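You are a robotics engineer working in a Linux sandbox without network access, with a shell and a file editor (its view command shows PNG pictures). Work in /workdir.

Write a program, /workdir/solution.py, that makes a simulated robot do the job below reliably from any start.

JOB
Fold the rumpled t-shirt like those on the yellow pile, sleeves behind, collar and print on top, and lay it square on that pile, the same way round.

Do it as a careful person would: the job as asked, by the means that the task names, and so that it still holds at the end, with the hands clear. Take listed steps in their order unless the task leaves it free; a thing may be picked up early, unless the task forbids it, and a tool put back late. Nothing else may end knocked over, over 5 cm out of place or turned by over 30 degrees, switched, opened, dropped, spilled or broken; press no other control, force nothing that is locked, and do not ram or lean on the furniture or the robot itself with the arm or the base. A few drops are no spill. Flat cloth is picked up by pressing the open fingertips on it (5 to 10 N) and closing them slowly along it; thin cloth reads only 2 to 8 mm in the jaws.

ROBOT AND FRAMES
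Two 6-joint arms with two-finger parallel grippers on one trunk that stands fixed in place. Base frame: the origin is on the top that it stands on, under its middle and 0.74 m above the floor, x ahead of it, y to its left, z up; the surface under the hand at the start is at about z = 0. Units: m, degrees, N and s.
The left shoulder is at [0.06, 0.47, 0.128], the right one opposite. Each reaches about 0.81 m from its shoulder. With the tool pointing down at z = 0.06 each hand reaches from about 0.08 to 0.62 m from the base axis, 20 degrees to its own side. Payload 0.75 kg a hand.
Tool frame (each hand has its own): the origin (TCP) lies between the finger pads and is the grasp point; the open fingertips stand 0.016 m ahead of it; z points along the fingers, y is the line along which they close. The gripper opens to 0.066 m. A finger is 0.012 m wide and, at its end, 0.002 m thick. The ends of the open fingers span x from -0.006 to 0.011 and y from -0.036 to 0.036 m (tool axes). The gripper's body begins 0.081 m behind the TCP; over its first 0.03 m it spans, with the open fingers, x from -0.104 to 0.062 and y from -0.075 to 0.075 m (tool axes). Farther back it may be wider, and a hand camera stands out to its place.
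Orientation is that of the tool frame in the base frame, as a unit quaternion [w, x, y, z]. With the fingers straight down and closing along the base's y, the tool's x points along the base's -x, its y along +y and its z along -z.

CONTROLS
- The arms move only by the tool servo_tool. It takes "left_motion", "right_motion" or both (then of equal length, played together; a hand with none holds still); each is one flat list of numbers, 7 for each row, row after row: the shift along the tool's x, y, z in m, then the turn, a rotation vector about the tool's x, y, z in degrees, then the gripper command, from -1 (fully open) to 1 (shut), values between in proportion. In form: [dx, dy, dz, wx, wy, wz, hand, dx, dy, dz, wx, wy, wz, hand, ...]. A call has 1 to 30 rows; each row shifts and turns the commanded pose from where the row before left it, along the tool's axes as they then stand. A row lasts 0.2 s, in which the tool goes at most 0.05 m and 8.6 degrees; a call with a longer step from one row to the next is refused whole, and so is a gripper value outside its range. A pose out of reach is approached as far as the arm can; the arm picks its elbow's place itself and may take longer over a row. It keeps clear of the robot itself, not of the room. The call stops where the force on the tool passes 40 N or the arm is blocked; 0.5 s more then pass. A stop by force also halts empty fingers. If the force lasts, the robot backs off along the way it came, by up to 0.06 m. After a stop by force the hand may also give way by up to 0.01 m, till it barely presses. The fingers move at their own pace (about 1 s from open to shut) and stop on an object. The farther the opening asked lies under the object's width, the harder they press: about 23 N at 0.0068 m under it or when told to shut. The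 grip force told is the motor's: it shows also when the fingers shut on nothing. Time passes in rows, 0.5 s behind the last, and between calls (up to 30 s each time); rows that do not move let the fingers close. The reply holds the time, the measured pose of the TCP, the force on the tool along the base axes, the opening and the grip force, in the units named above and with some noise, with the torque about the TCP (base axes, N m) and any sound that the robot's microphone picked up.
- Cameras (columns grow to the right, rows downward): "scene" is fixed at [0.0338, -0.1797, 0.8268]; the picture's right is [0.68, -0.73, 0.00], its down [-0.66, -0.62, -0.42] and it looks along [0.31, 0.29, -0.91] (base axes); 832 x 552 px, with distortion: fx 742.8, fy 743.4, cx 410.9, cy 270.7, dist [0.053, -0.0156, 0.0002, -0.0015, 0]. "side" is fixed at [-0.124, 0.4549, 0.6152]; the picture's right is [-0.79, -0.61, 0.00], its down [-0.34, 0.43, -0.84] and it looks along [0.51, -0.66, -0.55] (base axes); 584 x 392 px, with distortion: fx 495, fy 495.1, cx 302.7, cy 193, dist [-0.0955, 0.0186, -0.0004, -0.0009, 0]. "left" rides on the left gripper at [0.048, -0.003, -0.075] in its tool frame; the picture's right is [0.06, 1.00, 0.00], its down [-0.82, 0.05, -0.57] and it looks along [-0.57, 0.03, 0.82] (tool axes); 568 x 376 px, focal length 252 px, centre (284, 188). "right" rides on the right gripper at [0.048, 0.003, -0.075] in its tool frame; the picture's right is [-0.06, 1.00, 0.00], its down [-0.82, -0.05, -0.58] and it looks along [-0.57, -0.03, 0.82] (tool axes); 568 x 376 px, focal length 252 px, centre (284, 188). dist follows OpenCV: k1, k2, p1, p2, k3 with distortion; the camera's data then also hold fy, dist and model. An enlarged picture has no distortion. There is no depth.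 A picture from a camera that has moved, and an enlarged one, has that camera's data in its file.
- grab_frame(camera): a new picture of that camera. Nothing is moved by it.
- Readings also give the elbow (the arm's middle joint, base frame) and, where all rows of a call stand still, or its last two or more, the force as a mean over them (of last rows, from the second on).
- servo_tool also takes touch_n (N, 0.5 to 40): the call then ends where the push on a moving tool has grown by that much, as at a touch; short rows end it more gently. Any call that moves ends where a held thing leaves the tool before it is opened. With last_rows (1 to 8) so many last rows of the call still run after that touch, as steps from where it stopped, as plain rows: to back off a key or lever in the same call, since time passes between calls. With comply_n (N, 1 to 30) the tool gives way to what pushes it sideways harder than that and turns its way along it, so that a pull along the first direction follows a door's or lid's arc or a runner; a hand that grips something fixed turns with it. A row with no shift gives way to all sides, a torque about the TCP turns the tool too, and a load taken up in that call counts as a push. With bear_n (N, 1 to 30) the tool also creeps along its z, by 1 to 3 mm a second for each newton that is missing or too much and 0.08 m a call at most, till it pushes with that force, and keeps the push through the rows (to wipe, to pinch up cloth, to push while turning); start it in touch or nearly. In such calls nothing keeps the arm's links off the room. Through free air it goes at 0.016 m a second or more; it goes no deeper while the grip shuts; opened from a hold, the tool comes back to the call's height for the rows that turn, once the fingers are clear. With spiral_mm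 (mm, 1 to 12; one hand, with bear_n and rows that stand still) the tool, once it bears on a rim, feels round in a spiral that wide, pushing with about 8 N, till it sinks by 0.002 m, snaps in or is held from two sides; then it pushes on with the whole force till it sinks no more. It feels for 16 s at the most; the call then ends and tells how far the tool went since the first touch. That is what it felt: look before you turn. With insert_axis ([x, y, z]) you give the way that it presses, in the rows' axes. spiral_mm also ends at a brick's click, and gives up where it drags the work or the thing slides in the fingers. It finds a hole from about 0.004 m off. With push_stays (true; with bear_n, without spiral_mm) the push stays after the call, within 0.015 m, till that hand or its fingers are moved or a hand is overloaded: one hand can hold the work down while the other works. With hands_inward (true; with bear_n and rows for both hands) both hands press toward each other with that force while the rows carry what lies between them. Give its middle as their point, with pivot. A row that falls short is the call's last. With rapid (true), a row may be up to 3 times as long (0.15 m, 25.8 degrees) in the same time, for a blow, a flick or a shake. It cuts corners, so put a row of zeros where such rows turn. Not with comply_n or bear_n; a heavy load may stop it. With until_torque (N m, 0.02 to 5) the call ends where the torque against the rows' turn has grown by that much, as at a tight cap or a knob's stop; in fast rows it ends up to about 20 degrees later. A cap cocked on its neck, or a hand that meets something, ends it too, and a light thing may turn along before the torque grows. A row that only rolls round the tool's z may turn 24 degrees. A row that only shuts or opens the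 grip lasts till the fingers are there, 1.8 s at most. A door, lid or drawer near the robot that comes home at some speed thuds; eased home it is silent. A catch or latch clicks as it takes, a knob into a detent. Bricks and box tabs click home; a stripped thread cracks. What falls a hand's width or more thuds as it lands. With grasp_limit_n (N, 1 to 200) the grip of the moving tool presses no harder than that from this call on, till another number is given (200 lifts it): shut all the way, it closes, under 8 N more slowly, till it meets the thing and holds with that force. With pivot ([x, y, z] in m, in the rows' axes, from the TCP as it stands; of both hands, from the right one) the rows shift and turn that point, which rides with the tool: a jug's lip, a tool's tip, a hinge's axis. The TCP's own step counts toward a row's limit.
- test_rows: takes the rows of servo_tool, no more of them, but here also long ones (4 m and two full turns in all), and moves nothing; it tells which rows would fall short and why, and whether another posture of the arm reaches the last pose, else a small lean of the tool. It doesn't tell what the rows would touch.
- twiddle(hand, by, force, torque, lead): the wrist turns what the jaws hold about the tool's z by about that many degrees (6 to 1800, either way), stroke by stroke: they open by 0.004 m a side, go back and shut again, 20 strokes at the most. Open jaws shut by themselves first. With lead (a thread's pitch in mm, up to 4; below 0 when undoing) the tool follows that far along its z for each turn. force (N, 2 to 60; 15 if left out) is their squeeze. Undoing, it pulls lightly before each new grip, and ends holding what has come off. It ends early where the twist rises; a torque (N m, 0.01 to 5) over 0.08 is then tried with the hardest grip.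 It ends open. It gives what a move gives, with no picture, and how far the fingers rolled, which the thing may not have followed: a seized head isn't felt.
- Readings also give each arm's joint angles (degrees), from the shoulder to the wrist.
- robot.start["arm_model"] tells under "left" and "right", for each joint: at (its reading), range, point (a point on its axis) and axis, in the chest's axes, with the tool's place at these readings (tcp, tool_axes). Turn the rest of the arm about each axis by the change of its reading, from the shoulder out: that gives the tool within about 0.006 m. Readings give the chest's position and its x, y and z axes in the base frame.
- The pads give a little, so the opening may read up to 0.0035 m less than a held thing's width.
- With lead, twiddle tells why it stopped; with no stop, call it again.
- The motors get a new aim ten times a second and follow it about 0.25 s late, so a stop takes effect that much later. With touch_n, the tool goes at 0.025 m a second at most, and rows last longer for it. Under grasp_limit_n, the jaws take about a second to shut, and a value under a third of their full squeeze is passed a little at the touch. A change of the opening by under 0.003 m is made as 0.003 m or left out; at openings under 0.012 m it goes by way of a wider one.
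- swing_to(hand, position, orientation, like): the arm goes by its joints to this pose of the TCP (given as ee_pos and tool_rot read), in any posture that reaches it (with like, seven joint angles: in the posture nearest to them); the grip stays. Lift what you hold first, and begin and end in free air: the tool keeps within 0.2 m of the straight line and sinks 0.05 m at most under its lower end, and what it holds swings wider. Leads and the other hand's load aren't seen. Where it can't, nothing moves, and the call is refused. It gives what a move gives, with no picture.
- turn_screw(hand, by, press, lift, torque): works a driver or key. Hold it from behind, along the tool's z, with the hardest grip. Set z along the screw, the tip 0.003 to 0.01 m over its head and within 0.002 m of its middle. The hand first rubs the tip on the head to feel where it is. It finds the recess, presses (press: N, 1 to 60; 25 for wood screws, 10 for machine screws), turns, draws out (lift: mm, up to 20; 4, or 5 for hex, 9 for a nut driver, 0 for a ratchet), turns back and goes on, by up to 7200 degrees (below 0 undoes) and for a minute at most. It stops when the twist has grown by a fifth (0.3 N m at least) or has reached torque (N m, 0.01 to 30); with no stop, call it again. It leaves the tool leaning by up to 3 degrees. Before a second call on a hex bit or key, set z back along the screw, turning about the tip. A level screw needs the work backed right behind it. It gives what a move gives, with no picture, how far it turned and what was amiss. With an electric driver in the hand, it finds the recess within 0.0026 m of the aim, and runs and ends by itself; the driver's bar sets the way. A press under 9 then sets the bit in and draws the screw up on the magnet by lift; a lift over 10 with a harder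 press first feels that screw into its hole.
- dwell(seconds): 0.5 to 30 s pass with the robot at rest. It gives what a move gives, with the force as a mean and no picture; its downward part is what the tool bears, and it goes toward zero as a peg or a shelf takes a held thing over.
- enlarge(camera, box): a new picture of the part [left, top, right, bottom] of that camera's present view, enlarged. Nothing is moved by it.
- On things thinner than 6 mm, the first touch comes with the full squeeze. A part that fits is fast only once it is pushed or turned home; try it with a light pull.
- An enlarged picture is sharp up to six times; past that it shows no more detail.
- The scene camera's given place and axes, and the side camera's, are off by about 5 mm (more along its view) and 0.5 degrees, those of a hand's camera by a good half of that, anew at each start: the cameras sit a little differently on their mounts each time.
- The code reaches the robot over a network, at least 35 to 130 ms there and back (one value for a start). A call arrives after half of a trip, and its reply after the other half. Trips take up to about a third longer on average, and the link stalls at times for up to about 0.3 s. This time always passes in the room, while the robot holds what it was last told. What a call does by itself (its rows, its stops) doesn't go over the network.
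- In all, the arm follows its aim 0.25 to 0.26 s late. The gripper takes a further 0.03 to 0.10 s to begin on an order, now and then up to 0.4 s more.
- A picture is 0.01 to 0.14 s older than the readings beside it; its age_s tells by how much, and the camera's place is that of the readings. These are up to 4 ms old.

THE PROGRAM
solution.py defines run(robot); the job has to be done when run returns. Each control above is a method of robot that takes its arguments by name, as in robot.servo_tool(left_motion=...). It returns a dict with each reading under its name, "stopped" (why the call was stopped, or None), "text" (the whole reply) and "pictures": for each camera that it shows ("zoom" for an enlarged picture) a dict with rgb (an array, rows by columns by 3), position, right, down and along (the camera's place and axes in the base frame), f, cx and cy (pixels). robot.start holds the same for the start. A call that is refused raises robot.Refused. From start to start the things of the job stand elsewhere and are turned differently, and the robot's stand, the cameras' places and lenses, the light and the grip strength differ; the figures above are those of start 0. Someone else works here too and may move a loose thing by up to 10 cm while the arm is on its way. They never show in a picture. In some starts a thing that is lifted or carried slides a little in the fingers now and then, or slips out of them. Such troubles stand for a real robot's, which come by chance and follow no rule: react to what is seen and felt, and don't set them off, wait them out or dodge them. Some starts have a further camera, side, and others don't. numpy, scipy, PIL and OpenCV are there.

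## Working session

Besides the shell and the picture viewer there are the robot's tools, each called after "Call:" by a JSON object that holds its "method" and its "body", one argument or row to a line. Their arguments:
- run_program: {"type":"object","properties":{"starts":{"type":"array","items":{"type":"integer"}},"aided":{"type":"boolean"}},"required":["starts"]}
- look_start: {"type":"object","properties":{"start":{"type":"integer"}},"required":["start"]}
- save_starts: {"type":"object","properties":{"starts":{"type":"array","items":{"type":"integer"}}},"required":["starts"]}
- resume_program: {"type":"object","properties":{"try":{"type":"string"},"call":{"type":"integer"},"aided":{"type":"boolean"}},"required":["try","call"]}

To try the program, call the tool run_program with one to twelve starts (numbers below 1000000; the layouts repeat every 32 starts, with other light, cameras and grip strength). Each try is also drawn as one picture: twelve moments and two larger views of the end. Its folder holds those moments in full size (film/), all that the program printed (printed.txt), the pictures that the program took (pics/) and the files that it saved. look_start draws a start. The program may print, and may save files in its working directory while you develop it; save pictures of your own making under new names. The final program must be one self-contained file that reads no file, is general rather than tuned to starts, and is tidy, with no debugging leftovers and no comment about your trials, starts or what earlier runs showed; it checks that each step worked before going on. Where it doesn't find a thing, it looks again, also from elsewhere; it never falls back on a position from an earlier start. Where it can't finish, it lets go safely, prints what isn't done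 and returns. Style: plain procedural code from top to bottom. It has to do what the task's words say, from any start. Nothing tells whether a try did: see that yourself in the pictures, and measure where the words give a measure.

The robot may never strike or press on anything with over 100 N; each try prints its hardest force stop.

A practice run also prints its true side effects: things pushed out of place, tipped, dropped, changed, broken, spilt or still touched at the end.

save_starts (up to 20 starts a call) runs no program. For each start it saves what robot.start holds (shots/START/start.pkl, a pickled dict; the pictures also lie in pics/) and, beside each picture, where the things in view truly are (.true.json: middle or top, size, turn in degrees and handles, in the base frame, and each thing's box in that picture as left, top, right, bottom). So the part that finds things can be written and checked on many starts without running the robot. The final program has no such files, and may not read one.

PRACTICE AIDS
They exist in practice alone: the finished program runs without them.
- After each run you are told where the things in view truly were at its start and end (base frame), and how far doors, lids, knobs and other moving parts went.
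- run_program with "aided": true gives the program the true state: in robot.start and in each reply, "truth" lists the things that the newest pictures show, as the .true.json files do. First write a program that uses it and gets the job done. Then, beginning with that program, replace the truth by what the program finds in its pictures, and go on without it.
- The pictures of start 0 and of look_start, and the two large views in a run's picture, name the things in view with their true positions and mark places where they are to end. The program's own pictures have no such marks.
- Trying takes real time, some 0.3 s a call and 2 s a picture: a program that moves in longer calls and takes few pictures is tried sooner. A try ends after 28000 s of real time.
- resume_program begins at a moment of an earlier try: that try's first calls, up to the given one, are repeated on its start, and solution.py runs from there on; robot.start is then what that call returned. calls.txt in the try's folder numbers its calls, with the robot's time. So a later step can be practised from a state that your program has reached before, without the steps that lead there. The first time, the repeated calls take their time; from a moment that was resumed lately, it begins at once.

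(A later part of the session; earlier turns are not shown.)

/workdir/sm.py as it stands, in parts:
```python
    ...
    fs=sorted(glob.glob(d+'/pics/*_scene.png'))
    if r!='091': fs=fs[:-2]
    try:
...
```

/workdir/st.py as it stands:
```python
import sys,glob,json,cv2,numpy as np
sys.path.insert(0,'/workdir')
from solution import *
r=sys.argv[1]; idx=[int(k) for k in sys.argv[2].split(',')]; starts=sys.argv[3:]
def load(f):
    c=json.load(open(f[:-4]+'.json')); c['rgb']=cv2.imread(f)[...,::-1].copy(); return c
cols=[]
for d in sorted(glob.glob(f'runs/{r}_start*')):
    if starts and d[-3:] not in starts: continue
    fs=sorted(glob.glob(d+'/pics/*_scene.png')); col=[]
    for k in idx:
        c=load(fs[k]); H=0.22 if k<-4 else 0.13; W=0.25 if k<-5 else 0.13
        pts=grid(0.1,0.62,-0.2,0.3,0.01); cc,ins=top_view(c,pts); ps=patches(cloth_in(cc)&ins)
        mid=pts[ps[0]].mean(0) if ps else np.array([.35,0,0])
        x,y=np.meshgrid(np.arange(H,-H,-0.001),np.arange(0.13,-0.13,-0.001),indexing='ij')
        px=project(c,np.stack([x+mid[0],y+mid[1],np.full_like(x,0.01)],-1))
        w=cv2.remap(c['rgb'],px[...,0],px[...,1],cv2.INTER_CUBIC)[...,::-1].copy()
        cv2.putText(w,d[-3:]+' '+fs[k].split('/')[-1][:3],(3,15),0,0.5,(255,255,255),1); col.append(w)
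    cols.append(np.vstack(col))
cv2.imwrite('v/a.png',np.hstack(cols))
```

Call:
{"method": "run_program", "body": {
  "starts": [341,342,343,344,345,346,347,348,349,350,351,352]
}}

```text
start 341: the program ran to its end; ended at 332 s after 206 calls; force stops 0; side effects: none; picture: runs/092_start341/film.png
truly, at the start (base frame, m): yellow t-shirt middle [0.274, 0.03, 0.023], its own corners (two of the hem, then the upper outer ends) [[0.365, 0.025, 0.002], [0.314, 0.101, 0.015], [0.245, 0.13, 0.011], [0.28, -0.077, 0.001]], the middle of its top edge [0.18, 0.092, 0.015], 24% lying open; folded white t-shirt middle [0.323, 0.457, 0.071], turned -91.0 degrees; folded yellow t-shirt middle [0.303, -0.365, 0.051], turned -90.0 degrees; folded white t-shirt middle [0.324, 0.454, 0.05], turned -90.0 degrees; folded yellow t-shirt middle [0.303, -0.371, 0.03], turned -89.0 degrees; folded white t-shirt middle [0.322, 0.449, 0.03], turned -89.0 degrees; folded yellow t-shirt middle [0.308, -0.366, 0.01], turned -91.0 degrees; folded white t-shirt middle [0.328, 0.455, 0.01], turned -91.0 degrees
truly, at the end (base frame, m): yellow t-shirt middle [0.299, -0.362, 0.075], its own corners (two of the hem, then the upper outer ends) [[0.4, -0.308, 0.071], [0.382, -0.421, 0.068], [0.344, -0.361, 0.074], [0.324, -0.376, 0.075]], the middle of its top edge [0.394, -0.344, 0.065], 27% lying open; folded white t-shirt middle [0.323, 0.457, 0.071], turned -91.0 degrees; folded white t-shirt middle [0.324, 0.454, 0.05], turned -90.0 degrees; folded yellow t-shirt middle [0.303, -0.365, 0.051], turned -90.0 degrees; folded white t-shirt middle [0.322, 0.449, 0.03], turned -89.0 degrees; folded yellow t-shirt middle [0.303, -0.371, 0.03], turned -89.0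 degrees; folded white t-shirt middle [0.328, 0.455, 0.01], turned -91.0 degrees; folded yellow t-shirt middle [0.308, -0.366, 0.01], turned -91.0 degrees; caddy cross wall middle [0.455, -0.763, 0.037], turned 0.0 degrees; marker plate middle [0.335, -0.79, 0.008], turned -90.0 degrees
The folded shirt lies on the yellow pile.

start 342: the program ran to its end; ended at 265 s after 155 calls; force stops 0; side effects: none; picture: runs/092_start342/film.png
truly, at the start (base frame, m): yellow t-shirt middle [0.291, 0.158, 0.023], its own corners (two of the hem, then the upper outer ends) [[0.364, 0.212, 0.002], [0.276, 0.238, 0.015], [0.204, 0.217, 0.011], [0.364, 0.079, 0.001]], the middle of its top edge [0.179, 0.146, 0.015], 24% lying open; caddy cross wall middle [0.405, -0.663, 0.037], turned 0.0 degrees; caddy cross wall middle [0.405, -0.701, 0.037], turned 0.0 degrees; folded white t-shirt middle [0.273, 0.557, 0.071], turned -91.0 degrees; folded yellow t-shirt middle [0.253, -0.265, 0.051], turned -90.0 degrees; folded yellow t-shirt middle [0.253, -0.271, 0.03], turned -89.0 degrees; folded white t-shirt middle [0.274, 0.554, 0.05], turned -90.0 degrees; folded yellow t-shirt middle [0.258, -0.266, 0.01], turned -91.0 degrees; marker plate middle [0.285, -0.69, 0.008], turned -90.0 degrees; cross wall holder middle [0.405, -0.72, 0.008], turned -90.0 degrees; folded white t-shirt middle [0.272, 0.549, 0.03], turned -89.0 degrees; folded white t-shirt middle [0.278, 0.555, 0.01], turned -91.0 degrees; pink memo block middle [0.195, -0.73, 0.039], turned -90.0 degrees
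truly, at the end (base frame, m): yellow t-shirt middle [0.243, -0.266, 0.075], its own corners (two of the hem, then the upper outer ends) [[0.322, -0.253, 0.077], [0.305, -0.349, 0.066], [0.31, -0.274, 0.067], [0.284, -0.247, 0.071]], the middle of its top edge [0.351, -0.258, 0.062], 29% lying open; folded white t-shirt middle [0.273, 0.557, 0.071], turned -91.0 degrees; folded white t-shirt middle [0.274, 0.554, 0.05], turned -90.0 degrees; folded yellow t-shirt middle [0.253, -0.265, 0.051], turned -90.0 degrees; folded white t-shirt middle [0.272, 0.549, 0.03], turned -89.0 degrees; folded yellow t-shirt middle [0.253, -0.271, 0.03], turned -89.0 degrees; folded white t-shirt middle [0.278, 0.555, 0.01], turned -91.0 degrees; folded yellow t-shirt middle [0.258, -0.266, 0.01], turned -91.0 degrees; caddy cross wall middle [0.405, -0.663, 0.037], turned 0.0 degrees; caddy cross wall middle [0.405, -0.701, 0.037], turned 0.0 degrees; marker plate middle [0.285, -0.69, 0.008], turned -90.0 degrees; cross wall holder middle [0.405, -0.72, 0.008], turned -90.0 degrees
The folded shirt lies on the yellow pile.

start 343: the program ran to its end; ended at 263 s after 155 calls; force stops 0; side effects: none; picture: runs/092_start343/film.png
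truly, at the start (base frame, m): yellow t-shirt middle [0.251, 0.05, 0.023], its own corners (two of the hem, then the upper outer ends) [[0.342, 0.059, 0.002], [0.279, 0.125, 0.015], [0.206, 0.144, 0.011], [0.274, -0.055, 0.001]], the middle of its top edge [0.149, 0.096, 0.015], 24% lying open; folded yellow t-shirt middle [0.303, -0.315, 0.051], turned -90.0 degrees; folded yellow t-shirt middle [0.303, -0.321, 0.03], turned -89.0 degrees; folded yellow t-shirt middle [0.308, -0.316, 0.01], turned -91.0 degrees; folded white t-shirt middle [0.323, 0.507, 0.071], turned -91.0 degrees; folded white t-shirt middle [0.324, 0.504, 0.05], turned -90.0 degrees; folded white t-shirt middle [0.322, 0.499, 0.03], turned -89.0 degrees; folded white t-shirt middle [0.328, 0.505, 0.01], turned -91.0 degrees
truly, at the end (base frame, m): yellow t-shirt middle [0.278, -0.325, 0.074], its own corners (two of the hem, then the upper outer ends) [[0.334, -0.288, 0.068], [0.33, -0.379, 0.068], [0.329, -0.338, 0.063], [0.341, -0.315, 0.067]], the middle of its top edge [0.379, -0.345, 0.063], 32% lying open; folded white t-shirt middle [0.323, 0.507, 0.071], turned -91.0 degrees; folded white t-shirt middle [0.324, 0.504, 0.05], turned -90.0 degrees; folded yellow t-shirt middle [0.303, -0.315, 0.051], turned -90.0 degrees; folded white t-shirt middle [0.322, 0.499, 0.03], turned -89.0 degrees; folded yellow t-shirt middle [0.303, -0.321, 0.03], turned -89.0 degrees; folded white t-shirt middle [0.328, 0.505, 0.01], turned -91.0 degrees; folded yellow t-shirt middle [0.308, -0.316, 0.01], turned -91.0 degrees; caddy cross wall middle [0.455, -0.713, 0.037], turned 0.0 degrees; marker plate middle [0.335, -0.74, 0.008], turned -90.0 degrees; caddy cross wall middle [0.455, -0.751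, 0.037], turned 0.0 degrees; pink memo block middle [0.245, -0.78, 0.039], turned -90.0 degrees; cross wall holder middle [0.455, -0.77, 0.008], turned -90.0 degrees
The folded shirt lies on the yellow pile.

start 344: the program ran to its end; ended at 518 s after 311 calls; force stops 0; side effects: none; picture: runs/092_start344/film.png
truly, at the start (base frame, m): yellow t-shirt middle [0.251, 0.037, 0.023], its own corners (two of the hem, then the upper outer ends) [[0.337, 0.067, 0.002], [0.261, 0.117, 0.015], [0.186, 0.118, 0.011], [0.298, -0.06, 0.001]], the middle of its top edge [0.141, 0.058, 0.015], 24% lying open; folded white t-shirt middle [0.273, 0.507, 0.071], turned -91.0 degrees; folded yellow t-shirt middle [0.253, -0.315, 0.051], turned -90.0 degrees; folded white t-shirt middle [0.274, 0.504, 0.05], turned -90.0 degrees; folded yellow t-shirt middle [0.253, -0.321, 0.03], turned -89.0 degrees; folded white t-shirt middle [0.272, 0.499, 0.03], turned -89.0 degrees; folded yellow t-shirt middle [0.258, -0.316, 0.01], turned -91.0 degrees; caddy cross wall middle [0.405, -0.713, 0.037], turned 0.0 degrees; folded white t-shirt middle [0.278, 0.505, 0.01], turned -91.0 degrees; caddy cross wall middle [0.405, -0.751, 0.037], turned 0.0 degrees; marker plate middle [0.285, -0.74, 0.008], turned -90.0 degrees; cross wall holder middle [0.405, -0.77, 0.008], turned -90.0 degrees
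truly, at the end (base frame, m): yellow t-shirt middle [0.256, -0.31, 0.076], its own corners (two of the hem, then the upper outer ends) [[0.315, -0.292, 0.065], [0.309, -0.351, 0.066], [0.291, -0.325, 0.064], [0.292, -0.292, 0.074]], the middle of its top edge [0.36, -0.327, 0.05], 27% lying open; folded white t-shirt middle [0.273, 0.507, 0.071], turned -91.0 degrees; folded white t-shirt middle [0.274, 0.504, 0.05], turned -90.0 degrees; folded yellow t-shirt middle [0.253, -0.315, 0.051], turned -90.0 degrees; folded white t-shirt middle [0.272, 0.499, 0.03], turned -89.0 degrees; folded yellow t-shirt middle [0.253, -0.321, 0.03], turned -89.0 degrees; folded white t-shirt middle [0.278, 0.505, 0.01], turned -91.0 degrees; folded yellow t-shirt middle [0.258, -0.316, 0.01], turned -91.0 degrees; caddy cross wall middle [0.405, -0.713, 0.037], turned 0.0 degrees; caddy cross wall middle [0.405, -0.751, 0.037], turned 0.0 degrees; marker plate middle [0.285, -0.74, 0.008], turned -90.0 degrees; cross wall holder middle [0.405, -0.77, 0.008], turned -90.0 degrees; pink memo block middle [0.195, -0.78, 0.039], turned -90.0 degrees
Spreading the shirt again: the shirt does not lie flat.
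Spreading the shirt again: the shirt does not lie flat.
Spreading the shirt again: the shirt lies face up.
The folded shirt lies on the yellow pile.

start 345: the program ran to its end; ended at 278 s after 167 calls; force stops 0; side effects: none; picture: runs/092_start345/film.png
truly, at the start (base frame, m): yellow t-shirt middle [0.316, 0.091, 0.023], its own corners (two of the hem, then the upper outer ends) [[0.407, 0.079, 0.002], [0.361, 0.158, 0.015], [0.294, 0.193, 0.011], [0.314, -0.017, 0.001]], the middle of its top edge [0.227, 0.159, 0.015], 24% lying open; folded yellow t-shirt middle [0.303, -0.315, 0.051], turned -90.0 degrees; folded white t-shirt middle [0.323, 0.507, 0.071], turned -91.0 degrees; folded white t-shirt middle [0.323, 0.504, 0.05], turned -90.0 degrees; folded yellow t-shirt middle [0.303, -0.321, 0.03], turned -89.0 degrees; folded yellow t-shirt middle [0.308, -0.315, 0.01], turned -91.0 degrees; folded white t-shirt middle [0.322, 0.499, 0.03], turned -89.0 degrees; folded white t-shirt middle [0.327, 0.506, 0.01], turned -91.0 degrees
truly, at the end (base frame, m): yellow t-shirt middle [0.29, -0.317, 0.077], its own corners (two of the hem, then the upper outer ends) [[0.368, -0.274, 0.073], [0.374, -0.373, 0.067], [0.32, -0.321, 0.074], [0.31, -0.311, 0.074]], the middle of its top edge [0.392, -0.317, 0.063], 28% lying open; folded white t-shirt middle [0.323, 0.507, 0.071], turned -91.0 degrees; folded white t-shirt middle [0.323, 0.504, 0.05], turned -90.0 degrees; folded yellow t-shirt middle [0.303, -0.315, 0.051], turned -90.0 degrees; folded white t-shirt middle [0.322, 0.499, 0.03], turned -89.0 degrees; folded yellow t-shirt middle [0.303, -0.321, 0.03], turned -89.0 degrees; folded white t-shirt middle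 [0.327, 0.506, 0.01], turned -91.0 degrees; folded yellow t-shirt middle [0.308, -0.315, 0.01], turned -91.0 degrees; caddy cross wall middle [0.455, -0.713, 0.037], turned 0.0 degrees; marker plate middle [0.335, -0.74, 0.008], turned -90.0 degrees; caddy cross wall middle [0.455, -0.751, 0.037], turned 0.0 degrees; pink memo block middle [0.245, -0.78, 0.039], turned -90.0 degrees; cross wall holder middle [0.455, -0.77, 0.008], turned -90.0 degrees
The folded shirt lies on the yellow pile.

start 346: the program ran to its end; ended at 353 s after 219 calls; force stops 0; side effects: none; picture: runs/092_start346/film.png
truly, at the start (base frame, m): yellow t-shirt middle [0.361, 0.046, 0.023], its own corners (two of the hem, then the upper outer ends) [[0.447, 0.074, 0.002], [0.371, 0.126, 0.015], [0.297, 0.128, 0.011], [0.405, -0.052, 0.001]], the middle of its top edge [0.251, 0.069, 0.015], 24% lying open; folded white t-shirt middle [0.323, 0.507, 0.071], turned -91.0 degrees; folded white t-shirt middle [0.324, 0.504, 0.05], turned -90.0 degrees; folded white t-shirt middle [0.322, 0.499, 0.03], turned -89.0 degrees; folded yellow t-shirt middle [0.303, -0.315, 0.051], turned -90.0 degrees; folded white t-shirt middle [0.328, 0.505, 0.01], turned -91.0 degrees; folded yellow t-shirt middle [0.303, -0.321, 0.03], turned -89.0 degrees; folded yellow t-shirt middle [0.308, -0.316, 0.01], turned -91.0 degrees
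truly, at the end (base frame, m): yellow t-shirt middle [0.281, -0.315, 0.078], its own corners (two of the hem, then the upper outer ends) [[0.331, -0.276, 0.074], [0.363, -0.358, 0.072], [0.325, -0.379, 0.072], [0.313, -0.324, 0.077]], the middle of its top edge [0.375, -0.303, 0.062], 27% lying open; folded white t-shirt middle [0.323, 0.507, 0.071], turned -91.0 degrees; folded white t-shirt middle [0.324, 0.504, 0.05], turned -90.0 degrees; folded yellow t-shirt middle [0.303, -0.315, 0.051], turned -90.0 degrees; folded yellow t-shirt middle [0.303, -0.321, 0.03], turned -89.0 degrees; folded white t-shirt middle [0.322, 0.499, 0.03], turned -89.0 degrees; folded yellow t-shirt middle [0.308, -0.316, 0.01], turned -91.0 degrees; folded white t-shirt middle [0.328, 0.505, 0.01], turned -91.0 degrees; caddy cross wall middle [0.455, -0.713, 0.037], turned 0.0 degrees; marker plate middle [0.335, -0.74, 0.008], turned -90.0 degrees; caddy cross wall middle [0.455, -0.751, 0.037], turned 0.0 degrees; pink memo block middle [0.245, -0.78, 0.039], turned -90.0 degrees; cross wall holder middle [0.455, -0.77, 0.008], turned -90.0 degrees
Spreading the shirt again: the shirt has not come open.
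Spreading the shirt again: the shirt does not lie flat.
The folded shirt lies on the yellow pile.

start 347: the program ran to its end; ended at 253 s after 158 calls; force stops 0; side effects: none; picture: runs/092_start347/film.png
truly, at the start (base frame, m): yellow t-shirt middle [0.272, 0.073, 0.023], its own corners (two of the hem, then the upper outer ends) [[0.358, 0.105, 0.002], [0.28, 0.153, 0.015], [0.206, 0.153, 0.011], [0.321, -0.023, 0.001]], the middle of its top edge [0.161, 0.092, 0.015], 24% lying open; caddy cross wall middle [0.405, -0.663, 0.037], turned 0.0 degrees; caddy cross wall middle [0.405, -0.701, 0.037], turned 0.0 degrees; folded yellow t-shirt middle [0.253, -0.265, 0.051], turned -90.0 degrees; folded yellow t-shirt middle [0.253, -0.271, 0.03], turned -89.0 degrees; folded yellow t-shirt middle [0.258, -0.266, 0.01], turned -91.0 degrees; marker plate middle [0.285, -0.69, 0.008], turned -90.0 degrees; cross wall holder middle [0.405, -0.72, 0.008], turned -90.0 degrees; folded white t-shirt middle [0.273, 0.557, 0.071], turned -91.0 degrees; folded white t-shirt middle [0.274, 0.554, 0.05], turned -90.0 degrees; folded white t-shirt middle [0.272, 0.549, 0.03], turned -89.0 degrees; folded white t-shirt middle [0.278, 0.555, 0.01], turned -91.0 degrees
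truly, at the end (base frame, m): yellow t-shirt middle [0.247, -0.264, 0.074], its own corners (two of the hem, then the upper outer ends) [[0.333, -0.207, 0.074], [0.326, -0.326, 0.078], [0.262, -0.278, 0.066], [0.277, -0.236, 0.07]], the middle of its top edge [0.346, -0.267, 0.063], 28% lying open; folded white t-shirt middle [0.273, 0.557, 0.071], turned -91.0 degrees; folded white t-shirt middle [0.274, 0.554, 0.05], turned -90.0 degrees; folded white t-shirt middle [0.272, 0.549, 0.03], turned -89.0 degrees; folded yellow t-shirt middle [0.253, -0.265, 0.051], turned -90.0 degrees; folded yellow t-shirt middle [0.253, -0.271, 0.03], turned -89.0 degrees; folded white t-shirt middle [0.278, 0.555, 0.01], turned -91.0 degrees; folded yellow t-shirt middle [0.258, -0.266, 0.01], turned -91.0 degrees; caddy cross wall middle [0.405, -0.663, 0.037], turned 0.0 degrees; caddy cross wall middle [0.405, -0.701, 0.037], turned 0.0 degrees; marker plate middle [0.285, -0.69, 0.008], turned -90.0 degrees; cross wall holder middle [0.405, -0.72, 0.008], turned -90.0 degrees
The folded shirt lies on the yellow pile.

start 348: the program ran to its end; ended at 272 s after 162 calls; force stops 0; side effects: none; picture: runs/092_start348/film.png
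truly, at the start (base frame, m): yellow t-shirt middle [0.335, 0.119, 0.023], its own corners (two of the hem, then the upper outer ends) [[0.418, 0.156, 0.002], [0.337, 0.199, 0.015], [0.262, 0.194, 0.011], [0.389, 0.026, 0.001]], the middle of its top edge [0.223, 0.13, 0.015], 24% lying open; folded white t-shirt middle [0.323, 0.507, 0.071], turned -91.0 degrees; folded yellow t-shirt middle [0.303, -0.315, 0.051], turned -90.0 degrees; folded white t-shirt middle [0.323, 0.504, 0.05], turned -90.0 degrees; folded white t-shirt middle [0.322, 0.499, 0.03], turned -89.0 degrees; folded yellow t-shirt middle [0.303, -0.321, 0.03], turned -89.0 degrees; folded yellow t-shirt middle [0.308, -0.315, 0.01], turned -91.0 degrees; folded white t-shirt middle [0.327, 0.506, 0.01], turned -91.0 degrees
truly, at the end (base frame, m): yellow t-shirt middle [0.291, -0.317, 0.077], its own corners (two of the hem, then the upper outer ends) [[0.374, -0.278, 0.07], [0.372, -0.343, 0.069], [0.319, -0.323, 0.067], [0.304, -0.299, 0.073]], the middle of its top edge [0.39, -0.329, 0.063], 27% lying open; folded white t-shirt middle [0.323, 0.507, 0.071], turned -91.0 degrees; folded white t-shirt middle [0.323, 0.504, 0.05], turned -90.0 degrees; folded yellow t-shirt middle [0.303, -0.315, 0.051], turned -90.0 degrees; folded white t-shirt middle [0.322, 0.499, 0.03], turned -89.0 degrees; folded yellow t-shirt middle [0.303, -0.321, 0.03], turned -89.0 degrees; folded white t-shirt middle [0.327, 0.506, 0.01], turned -91.0 degrees; folded yellow t-shirt middle [0.308, -0.315, 0.01], turned -91.0 degrees; caddy cross wall middle [0.455, -0.713, 0.037], turned 0.0 degrees; marker plate middle [0.335, -0.74, 0.008], turned -90.0 degrees; caddy cross wall middle [0.455, -0.751,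 0.037], turned 0.0 degrees; pink memo block middle [0.245, -0.78, 0.039], turned -90.0 degrees; cross wall holder middle [0.455, -0.77, 0.008], turned -90.0 degrees
The folded shirt lies on the yellow pile.

start 349: the program ran to its end; ended at 275 s after 156 calls; force stops 0; side effects: none; picture: runs/092_start349/film.png
truly, at the start (base frame, m): yellow t-shirt middle [0.259, 0.155, 0.023], its own corners (two of the hem, then the upper outer ends) [[0.35, 0.149, 0.002], [0.299, 0.225, 0.015], [0.231, 0.256, 0.011], [0.264, 0.048, 0.001]], the middle of its top edge [0.166, 0.218, 0.015], 24% lying open; folded yellow t-shirt middle [0.253, -0.265, 0.051], turned -90.0 degrees; folded yellow t-shirt middle [0.253, -0.271, 0.03], turned -89.0 degrees; folded yellow t-shirt middle [0.258, -0.265, 0.01], turned -91.0 degrees; folded white t-shirt middle [0.273, 0.557, 0.071], turned -91.0 degrees; folded white t-shirt middle [0.273, 0.554, 0.05], turned -90.0 degrees; folded white t-shirt middle [0.272, 0.549, 0.03], turned -89.0 degrees; folded white t-shirt middle [0.277, 0.556, 0.01], turned -91.0 degrees
truly, at the end (base frame, m): yellow t-shirt middle [0.234, -0.263, 0.075], its own corners (two of the hem, then the upper outer ends) [[0.303, -0.243, 0.076], [0.314, -0.334, 0.072], [0.282, -0.261, 0.069], [0.262, -0.293, 0.066]], the middle of its top edge [0.338, -0.264, 0.063], 28% lying open; folded white t-shirt middle [0.273, 0.557, 0.071], turned -91.0 degrees; folded white t-shirt middle [0.273, 0.554, 0.05], turned -90.0 degrees; folded yellow t-shirt middle [0.253, -0.265, 0.051], turned -90.0 degrees; folded white t-shirt middle [0.272, 0.549, 0.03], turned -89.0 degrees; folded yellow t-shirt middle [0.253, -0.271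, 0.03], turned -89.0 degrees; folded white t-shirt middle [0.277, 0.556, 0.01], turned -91.0 degrees; folded yellow t-shirt middle [0.258, -0.265, 0.01], turned -91.0 degrees; caddy cross wall middle [0.405, -0.663, 0.037], turned 0.0 degrees; caddy cross wall middle [0.405, -0.701, 0.037], turned 0.0 degrees; marker plate middle [0.285, -0.69, 0.008], turned -90.0 degrees; cross wall holder middle [0.405, -0.72, 0.008], turned -90.0 degrees
The folded shirt lies on the yellow pile.

start 350: the program ran to its end; ended at 279 s after 169 calls; force stops 0; side effects: none; picture: runs/092_start350/film.png
truly, at the start (base frame, m): yellow t-shirt middle [0.333, 0.052, 0.023], its own corners (two of the hem, then the upper outer ends) [[0.423, 0.056, 0.002], [0.365, 0.126, 0.015], [0.293, 0.149, 0.011], [0.349, -0.054, 0.001]], the middle of its top edge [0.233, 0.104, 0.015], 24% lying open; folded yellow t-shirt middle [0.303, -0.315, 0.051], turned -90.0 degrees; folded yellow t-shirt middle [0.303, -0.321, 0.03], turned -89.0 degrees; folded yellow t-shirt middle [0.308, -0.315, 0.01], turned -91.0 degrees; folded white t-shirt middle [0.323, 0.507, 0.071], turned -91.0 degrees; folded white t-shirt middle [0.323, 0.504, 0.05], turned -90.0 degrees; folded white t-shirt middle [0.322, 0.499, 0.03], turned -89.0 degrees; folded white t-shirt middle [0.327, 0.506, 0.01], turned -91.0 degrees
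truly, at the end (base frame, m): yellow t-shirt middle [0.291, -0.32, 0.078], its own corners (two of the hem, then the upper outer ends) [[0.346, -0.287, 0.081], [0.371, -0.34, 0.074], [0.344, -0.329, 0.066], [0.297, -0.306, 0.065]], the middle of its top edge [0.392, -0.304, 0.063], 26% lying open; folded white t-shirt middle [0.323, 0.507, 0.071], turned -91.0 degrees; folded white t-shirt middle [0.323, 0.504, 0.05], turned -90.0 degrees; folded yellow t-shirt middle [0.303, -0.315, 0.051], turned -90.0 degrees; folded white t-shirt middle [0.322, 0.499, 0.03], turned -89.0 degrees; folded yellow t-shirt middle [0.303, -0.321, 0.03], turned -89.0 degrees; folded white t-shirt middle [0.327, 0.506, 0.01], turned -91.0 degrees; folded yellow t-shirt middle [0.308, -0.315, 0.01], turned -91.0 degrees; caddy cross wall middle [0.455, -0.713, 0.037], turned 0.0 degrees; marker plate middle [0.335, -0.74, 0.008], turned -90.0 degrees; caddy cross wall middle [0.455, -0.751, 0.037], turned 0.0 degrees; pink memo block middle [0.245, -0.78, 0.039], turned -90.0 degrees; cross wall holder middle [0.455, -0.77, 0.008], turned -90.0 degrees
The folded shirt lies on the yellow pile.

start 351: the program ran to its end; ended at 255 s after 156 calls; force stops 0; side effects: none; picture: runs/092_start351/film.png
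truly, at the start (base frame, m): yellow t-shirt middle [0.311, 0.124, 0.023], its own corners (two of the hem, then the upper outer ends) [[0.4, 0.109, 0.002], [0.357, 0.189, 0.015], [0.292, 0.226, 0.011], [0.305, 0.016, 0.001]], the middle of its top edge [0.224, 0.195, 0.015], 24% lying open; folded yellow t-shirt middle [0.303, -0.315, 0.051], turned -90.0 degrees; folded yellow t-shirt middle [0.303, -0.321, 0.03], turned -89.0 degrees; folded white t-shirt middle [0.323, 0.507, 0.071], turned -91.0 degrees; folded yellow t-shirt middle [0.308, -0.316, 0.01], turned -91.0 degrees; folded white t-shirt middle [0.324, 0.504, 0.05], turned -90.0 degrees; folded white t-shirt middle [0.322, 0.499, 0.03], turned -89.0 degrees; folded white t-shirt middle [0.328, 0.505, 0.01], turned -91.0 degrees
truly, at the end (base frame, m): yellow t-shirt middle [0.283, -0.318, 0.077], its own corners (two of the hem, then the upper outer ends) [[0.354, -0.295, 0.072], [0.341, -0.348, 0.068], [0.328, -0.354, 0.073], [0.313, -0.293, 0.074]], the middle of its top edge [0.39, -0.322, 0.063], 24% lying open; folded white t-shirt middle [0.323, 0.507, 0.071], turned -91.0 degrees; folded white t-shirt middle [0.324, 0.504, 0.05], turned -90.0 degrees; folded yellow t-shirt middle [0.303, -0.315, 0.051], turned -90.0 degrees; folded white t-shirt middle [0.322, 0.499, 0.03], turned -89.0 degrees; folded yellow t-shirt middle [0.303, -0.321, 0.03], turned -89.0 degrees; folded white t-shirt middle [0.328, 0.505, 0.01], turned -91.0 degrees; folded yellow t-shirt middle [0.308, -0.316, 0.01], turned -91.0 degrees; caddy cross wall middle [0.455, -0.713, 0.037], turned 0.0 degrees; marker plate middle [0.335, -0.74, 0.008], turned -90.0 degrees; caddy cross wall middle [0.455, -0.751,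 0.037], turned 0.0 degrees
The folded shirt lies on the yellow pile.

start 352: the program ran to its end; ended at 270 s after 163 calls; force stops 0; side effects: none; picture: runs/092_start352/film.png
truly, at the start (base frame, m): yellow t-shirt middle [0.362, 0.06, 0.023], its own corners (two of the hem, then the upper outer ends) [[0.44, 0.106, 0.002], [0.356, 0.14, 0.015], [0.282, 0.127, 0.011], [0.426, -0.026, 0.001]], the middle of its top edge [0.249, 0.06, 0.015], 24% lying open; folded yellow t-shirt middle [0.303, -0.365, 0.051], turned -90.0 degrees; folded yellow t-shirt middle [0.303, -0.371, 0.03], turned -89.0 degrees; folded yellow t-shirt middle [0.308, -0.366, 0.01], turned -91.0 degrees; folded white t-shirt middle [0.323, 0.457, 0.071], turned -91.0 degrees; folded white t-shirt middle [0.324, 0.454, 0.05], turned -90.0 degrees; folded white t-shirt middle [0.322, 0.449, 0.03], turned -89.0 degrees; folded white t-shirt middle [0.328, 0.455, 0.01], turned -91.0 degrees
truly, at the end (base frame, m): yellow t-shirt middle [0.28, -0.355, 0.078], its own corners (two of the hem, then the upper outer ends) [[0.347, -0.317, 0.07], [0.34, -0.409, 0.067], [0.335, -0.334, 0.07], [0.285, -0.365, 0.073]], the middle of its top edge [0.388, -0.358, 0.062], 26% lying open; folded white t-shirt middle [0.323, 0.457, 0.071], turned -91.0 degrees; folded white t-shirt middle [0.324, 0.454, 0.05], turned -90.0 degrees; folded yellow t-shirt middle [0.302, -0.364, 0.051], turned -90.0 degrees; folded white t-shirt middle [0.322, 0.449, 0.03], turned -89.0 degrees; folded yellow t-shirt middle [0.302, -0.371, 0.03], turned -89.0 degrees; folded white t-shirt middle [0.328, 0.455, 0.01], turned -91.0 degrees; folded yellow t-shirt middle [0.308, -0.365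, 0.01], turned -91.0 degrees; caddy cross wall middle [0.455, -0.763, 0.037], turned 0.0 degrees; marker plate middle [0.335, -0.79, 0.008], turned -90.0 degrees
The folded shirt lies on the yellow pile.
```

```bash
cd /workdir; python3 meas.py 092; cp v/a.png v/m.png; python3 endv.py 092; python3 sm.py 092 2>&1 | head -14
```

```text
341 pile [96. 94. 86. 86.] beyond far/near/left/right [ 8. -2.  8.  0.] size diff [6. 8.] max out 19 turn 2
342 pile [96. 94. 86. 86.] beyond far/near/left/right [12.  8. 12. 10.] size diff [20. 22.] max out 15 turn -9
343 pile [100.  94.  86.  88.] beyond far/near/left/right [-10.  28.   6.  22.] size diff [18. 28.] max out 33 turn -4
344 pile [98. 94. 92. 88.] beyond far/near/left/right [12. -2.  0. -2.] size diff [10. -2.] max out 18 turn -6
345 pile [96. 94. 88. 84.] beyond far/near/left/right [2. 6. 0. 8.] size diff [8. 8.] max out 13 turn 0
346 pile [96. 92. 86. 84.] beyond far/near/left/right [-8. 14.  6. 10.] size diff [ 6. 16.] max out 16 turn -1
347 pile [98. 92. 90. 88.] beyond far/near/left/right [ 6. -2. 10. -2.] size diff [4. 8.] max out 12 turn 1
348 pile [96. 92. 86. 86.] beyond far/near/left/right [ 2.  2.  4. 10.] size diff [ 4. 14.] max out 12 turn -3
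349 pile [96. 92. 84. 86.] beyond far/near/left/right [-2. 12. 14.  4.] size diff [10. 18.] max out 23 turn -5
350 pile [84. 98. 88. 78.] beyond far/near/left/right [ 8.  0. -6.  2.] size diff [ 8. -4.] max out 24 turn 0
351 pile [98. 94. 92. 88.] beyond far/near/left/right [ 0.  6. -6. -4.] size diff [  6. -10.] max out 12 turn -6
352 pile [98. 92. 84. 86.] beyond far/near/left/right [-6. 12. 28. -6.] size diff [ 6. 22.] max out 28 turn -2
092 341 h -6 [(241, -109), (218, -184), (176, -112), (186, -104), (191, -95)] len 370 packet 320 x 174 h 0 trial -33 -58
092 342 h 6 [(126, -232), (207, -213), (127, -169), (121, -178), (113, -188)] len 403 packet 399 x 162 h 4 trial -79 -18
092 343 h -1 [(189, -155), (214, -206), (154, -132), (158, -133), (157, -129)] len 388 packet 391 x 193 h 4 trial -72 -60
092 344 h 1 [(163, -173), (208, -208), (141, -137), (140, -140), (137, -139)] len 382 packet 396 x 171 h 4 trial -84 -56
092 345 h -5 [(238, -133), (215, -205), (176, -112), (188, -103), (194, -92)] len 392 packet 390 x 170 h 0 trial -76 -48
092 346 h 3 [(165, -205), (188, -192), (138, -147), (133, -156), (125, -157)] len 381 packet 389 x 185 h -2 trial -79 32
092 347 h -1 [(151, -179), (193, -204), (132, -150), (128, -152), (123, -157)] len 378 packet 396 x 171 h 4 trial -76 -10
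092 348 h -6 [(249, -123), (217, -191), (190, -103), (200, -90), (193, -77)] len 394 packet 385 x 171 h 9 trial -88 -2
092 349 h 1 [(173, -179), (212, -210), (146, -142), (147, -141), (143, -139)] len 385 packet 396 x 166 h -1 trial -77 18
092 350 h 1 [(179, -179), (215, -199), (148, -138), (149, -139), (146, -138)] len 383 packet 393 x 180 h 1 trial -84 -40
092 351 h 6 [(122, -236), (189, -213), (115, -176), (107, -184), (98, -193)] len 394 packet 398 x 158 h 3 trial -76 -4
092 352 h -6 [(236, -126), (213, -189), (174, -114), (185, -106), (191, -98)] len 400 packet 391 x 168 h 6 trial -76 -46
```

View /workdir/v/m.png

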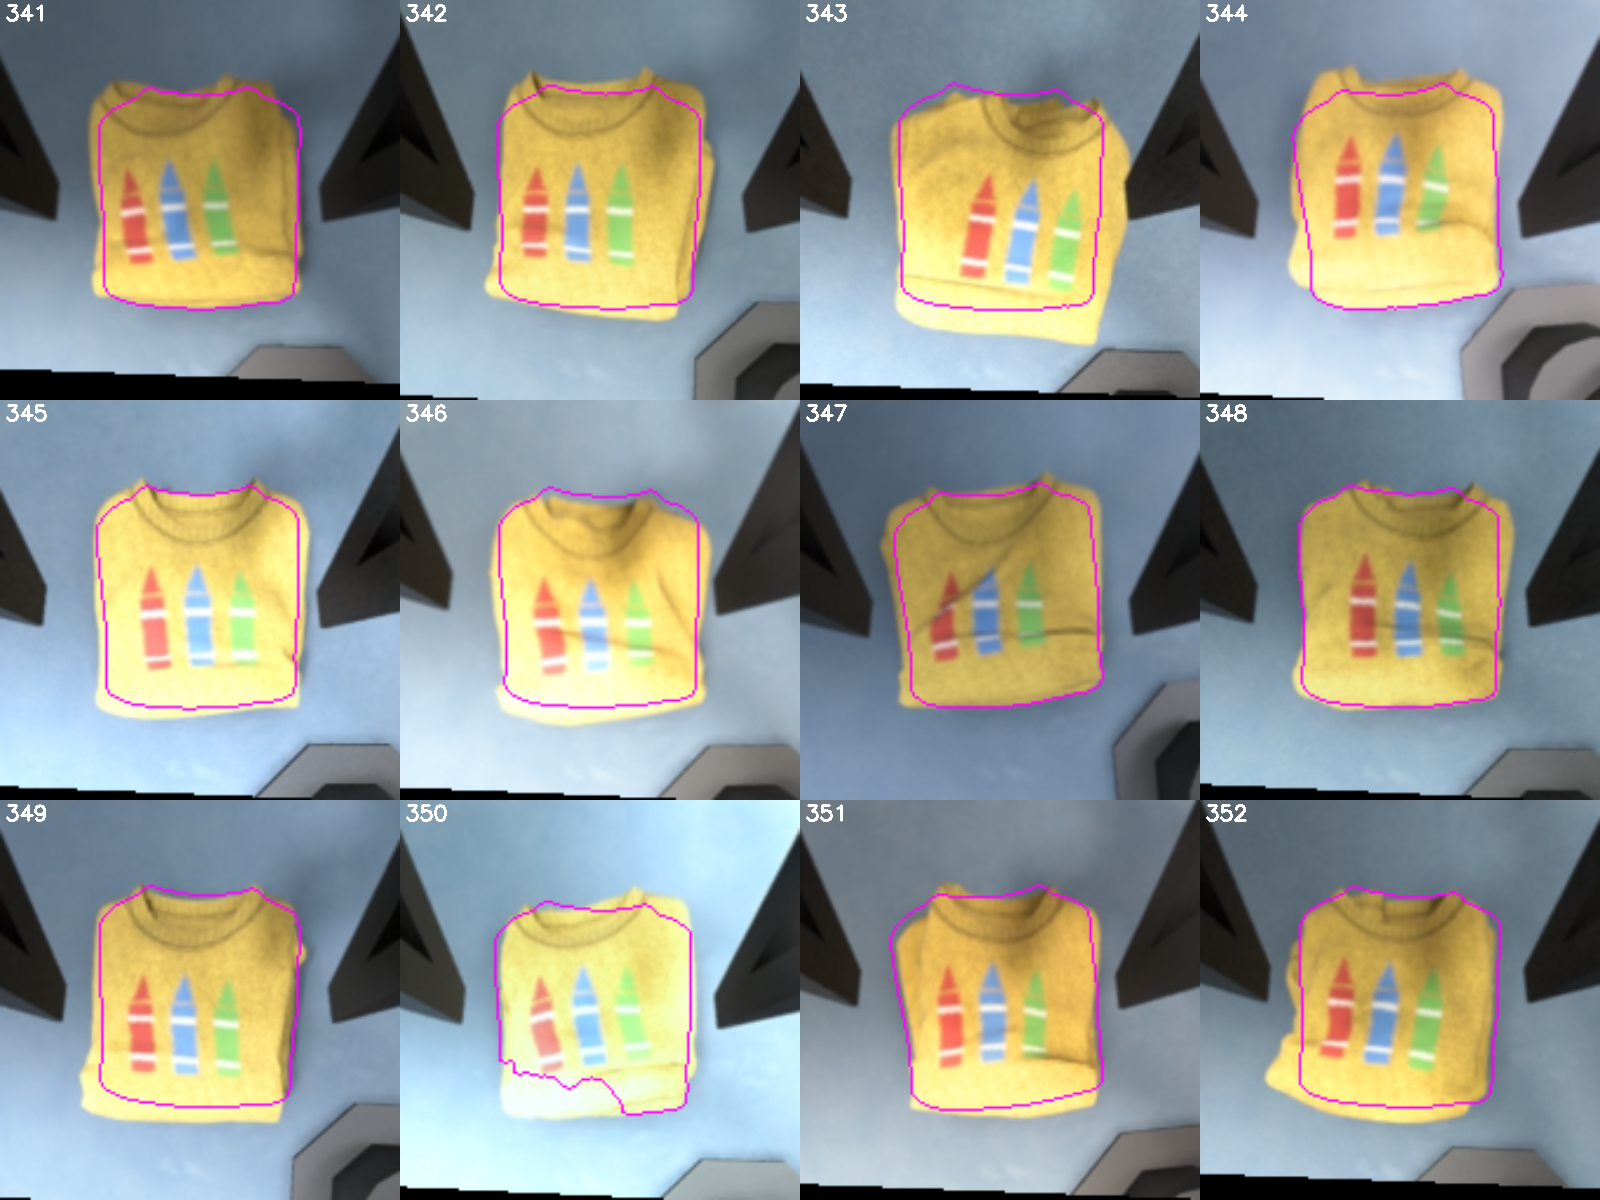

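```bash
cd /workdir && sed -i "s/if r!='091': fs/if r<'091': fs/" sm.py && python3 sm.py 092; python3 st.py 092 -5,-2,-1 341 342 343 347 349 352 345
```

```text
092 341 h 1 [(76, -78), (77, -83), (82, -88), (89, -89), (90, -86)] len 378 packet 196 x 181 h -2 trial -20 16
092 342 h 2 [(81, -73), (83, -77), (86, -78), (89, -75), (90, -66)] len 389 packet 196 x 170 h 3 trial -3 24
092 343 h 4 [(101, -82), (97, -82), (95, -79), (96, -77), (92, -73)] len 385 packet 207 x 198 h 10 trial 1 -10
092 344 h 2 [(77, -85), (77, -89), (80, -92), (86, -93), (89, -89)] len 377 packet 196 x 177 h 1 trial -12 -30
092 345 h -1 [(96, -76), (93, -77), (95, -77), (98, -78), (93, -75)] len 384 packet 192 x 180 h 0 trial 4 -6
092 346 h -0 [(78, -104), (75, -102), (71, -99), (72, -92), (68, -88)] len 387 packet 196 x 186 h 0 trial -2 -4
092 347 h 2 [(75, -89), (75, -93), (80, -96), (80, -97), (79, -93)] len 386 packet 193 x 184 h 1 trial -17 -16
092 348 h 8 [(91, -78), (91, -81), (91, -81), (91, -79), (84, -76)] len 375 packet 199 x 175 h 9 trial -20 -18
092 349 h -0 [(97, -63), (97, -67), (101, -69), (103, -73), (95, -73)] len 384 packet 197 x 170 h 1 trial -11 8
092 350 h 3 [(75, -88), (73, -87), (75, -88), (77, -89), (81, -87)] len 390 packet 196 x 175 h 3 trial -11 -12
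092 351 h 2 [(62, -93), (60, -95), (65, -96), (66, -96), (63, -95)] len 381 packet 196 x 165 h 1 trial -9 -4
092 352 h 2 [(87, -79), (85, -79), (86, -80), (85, -77), (87, -71)] len 389 packet 197 x 175 h 7 trial -10 8
```

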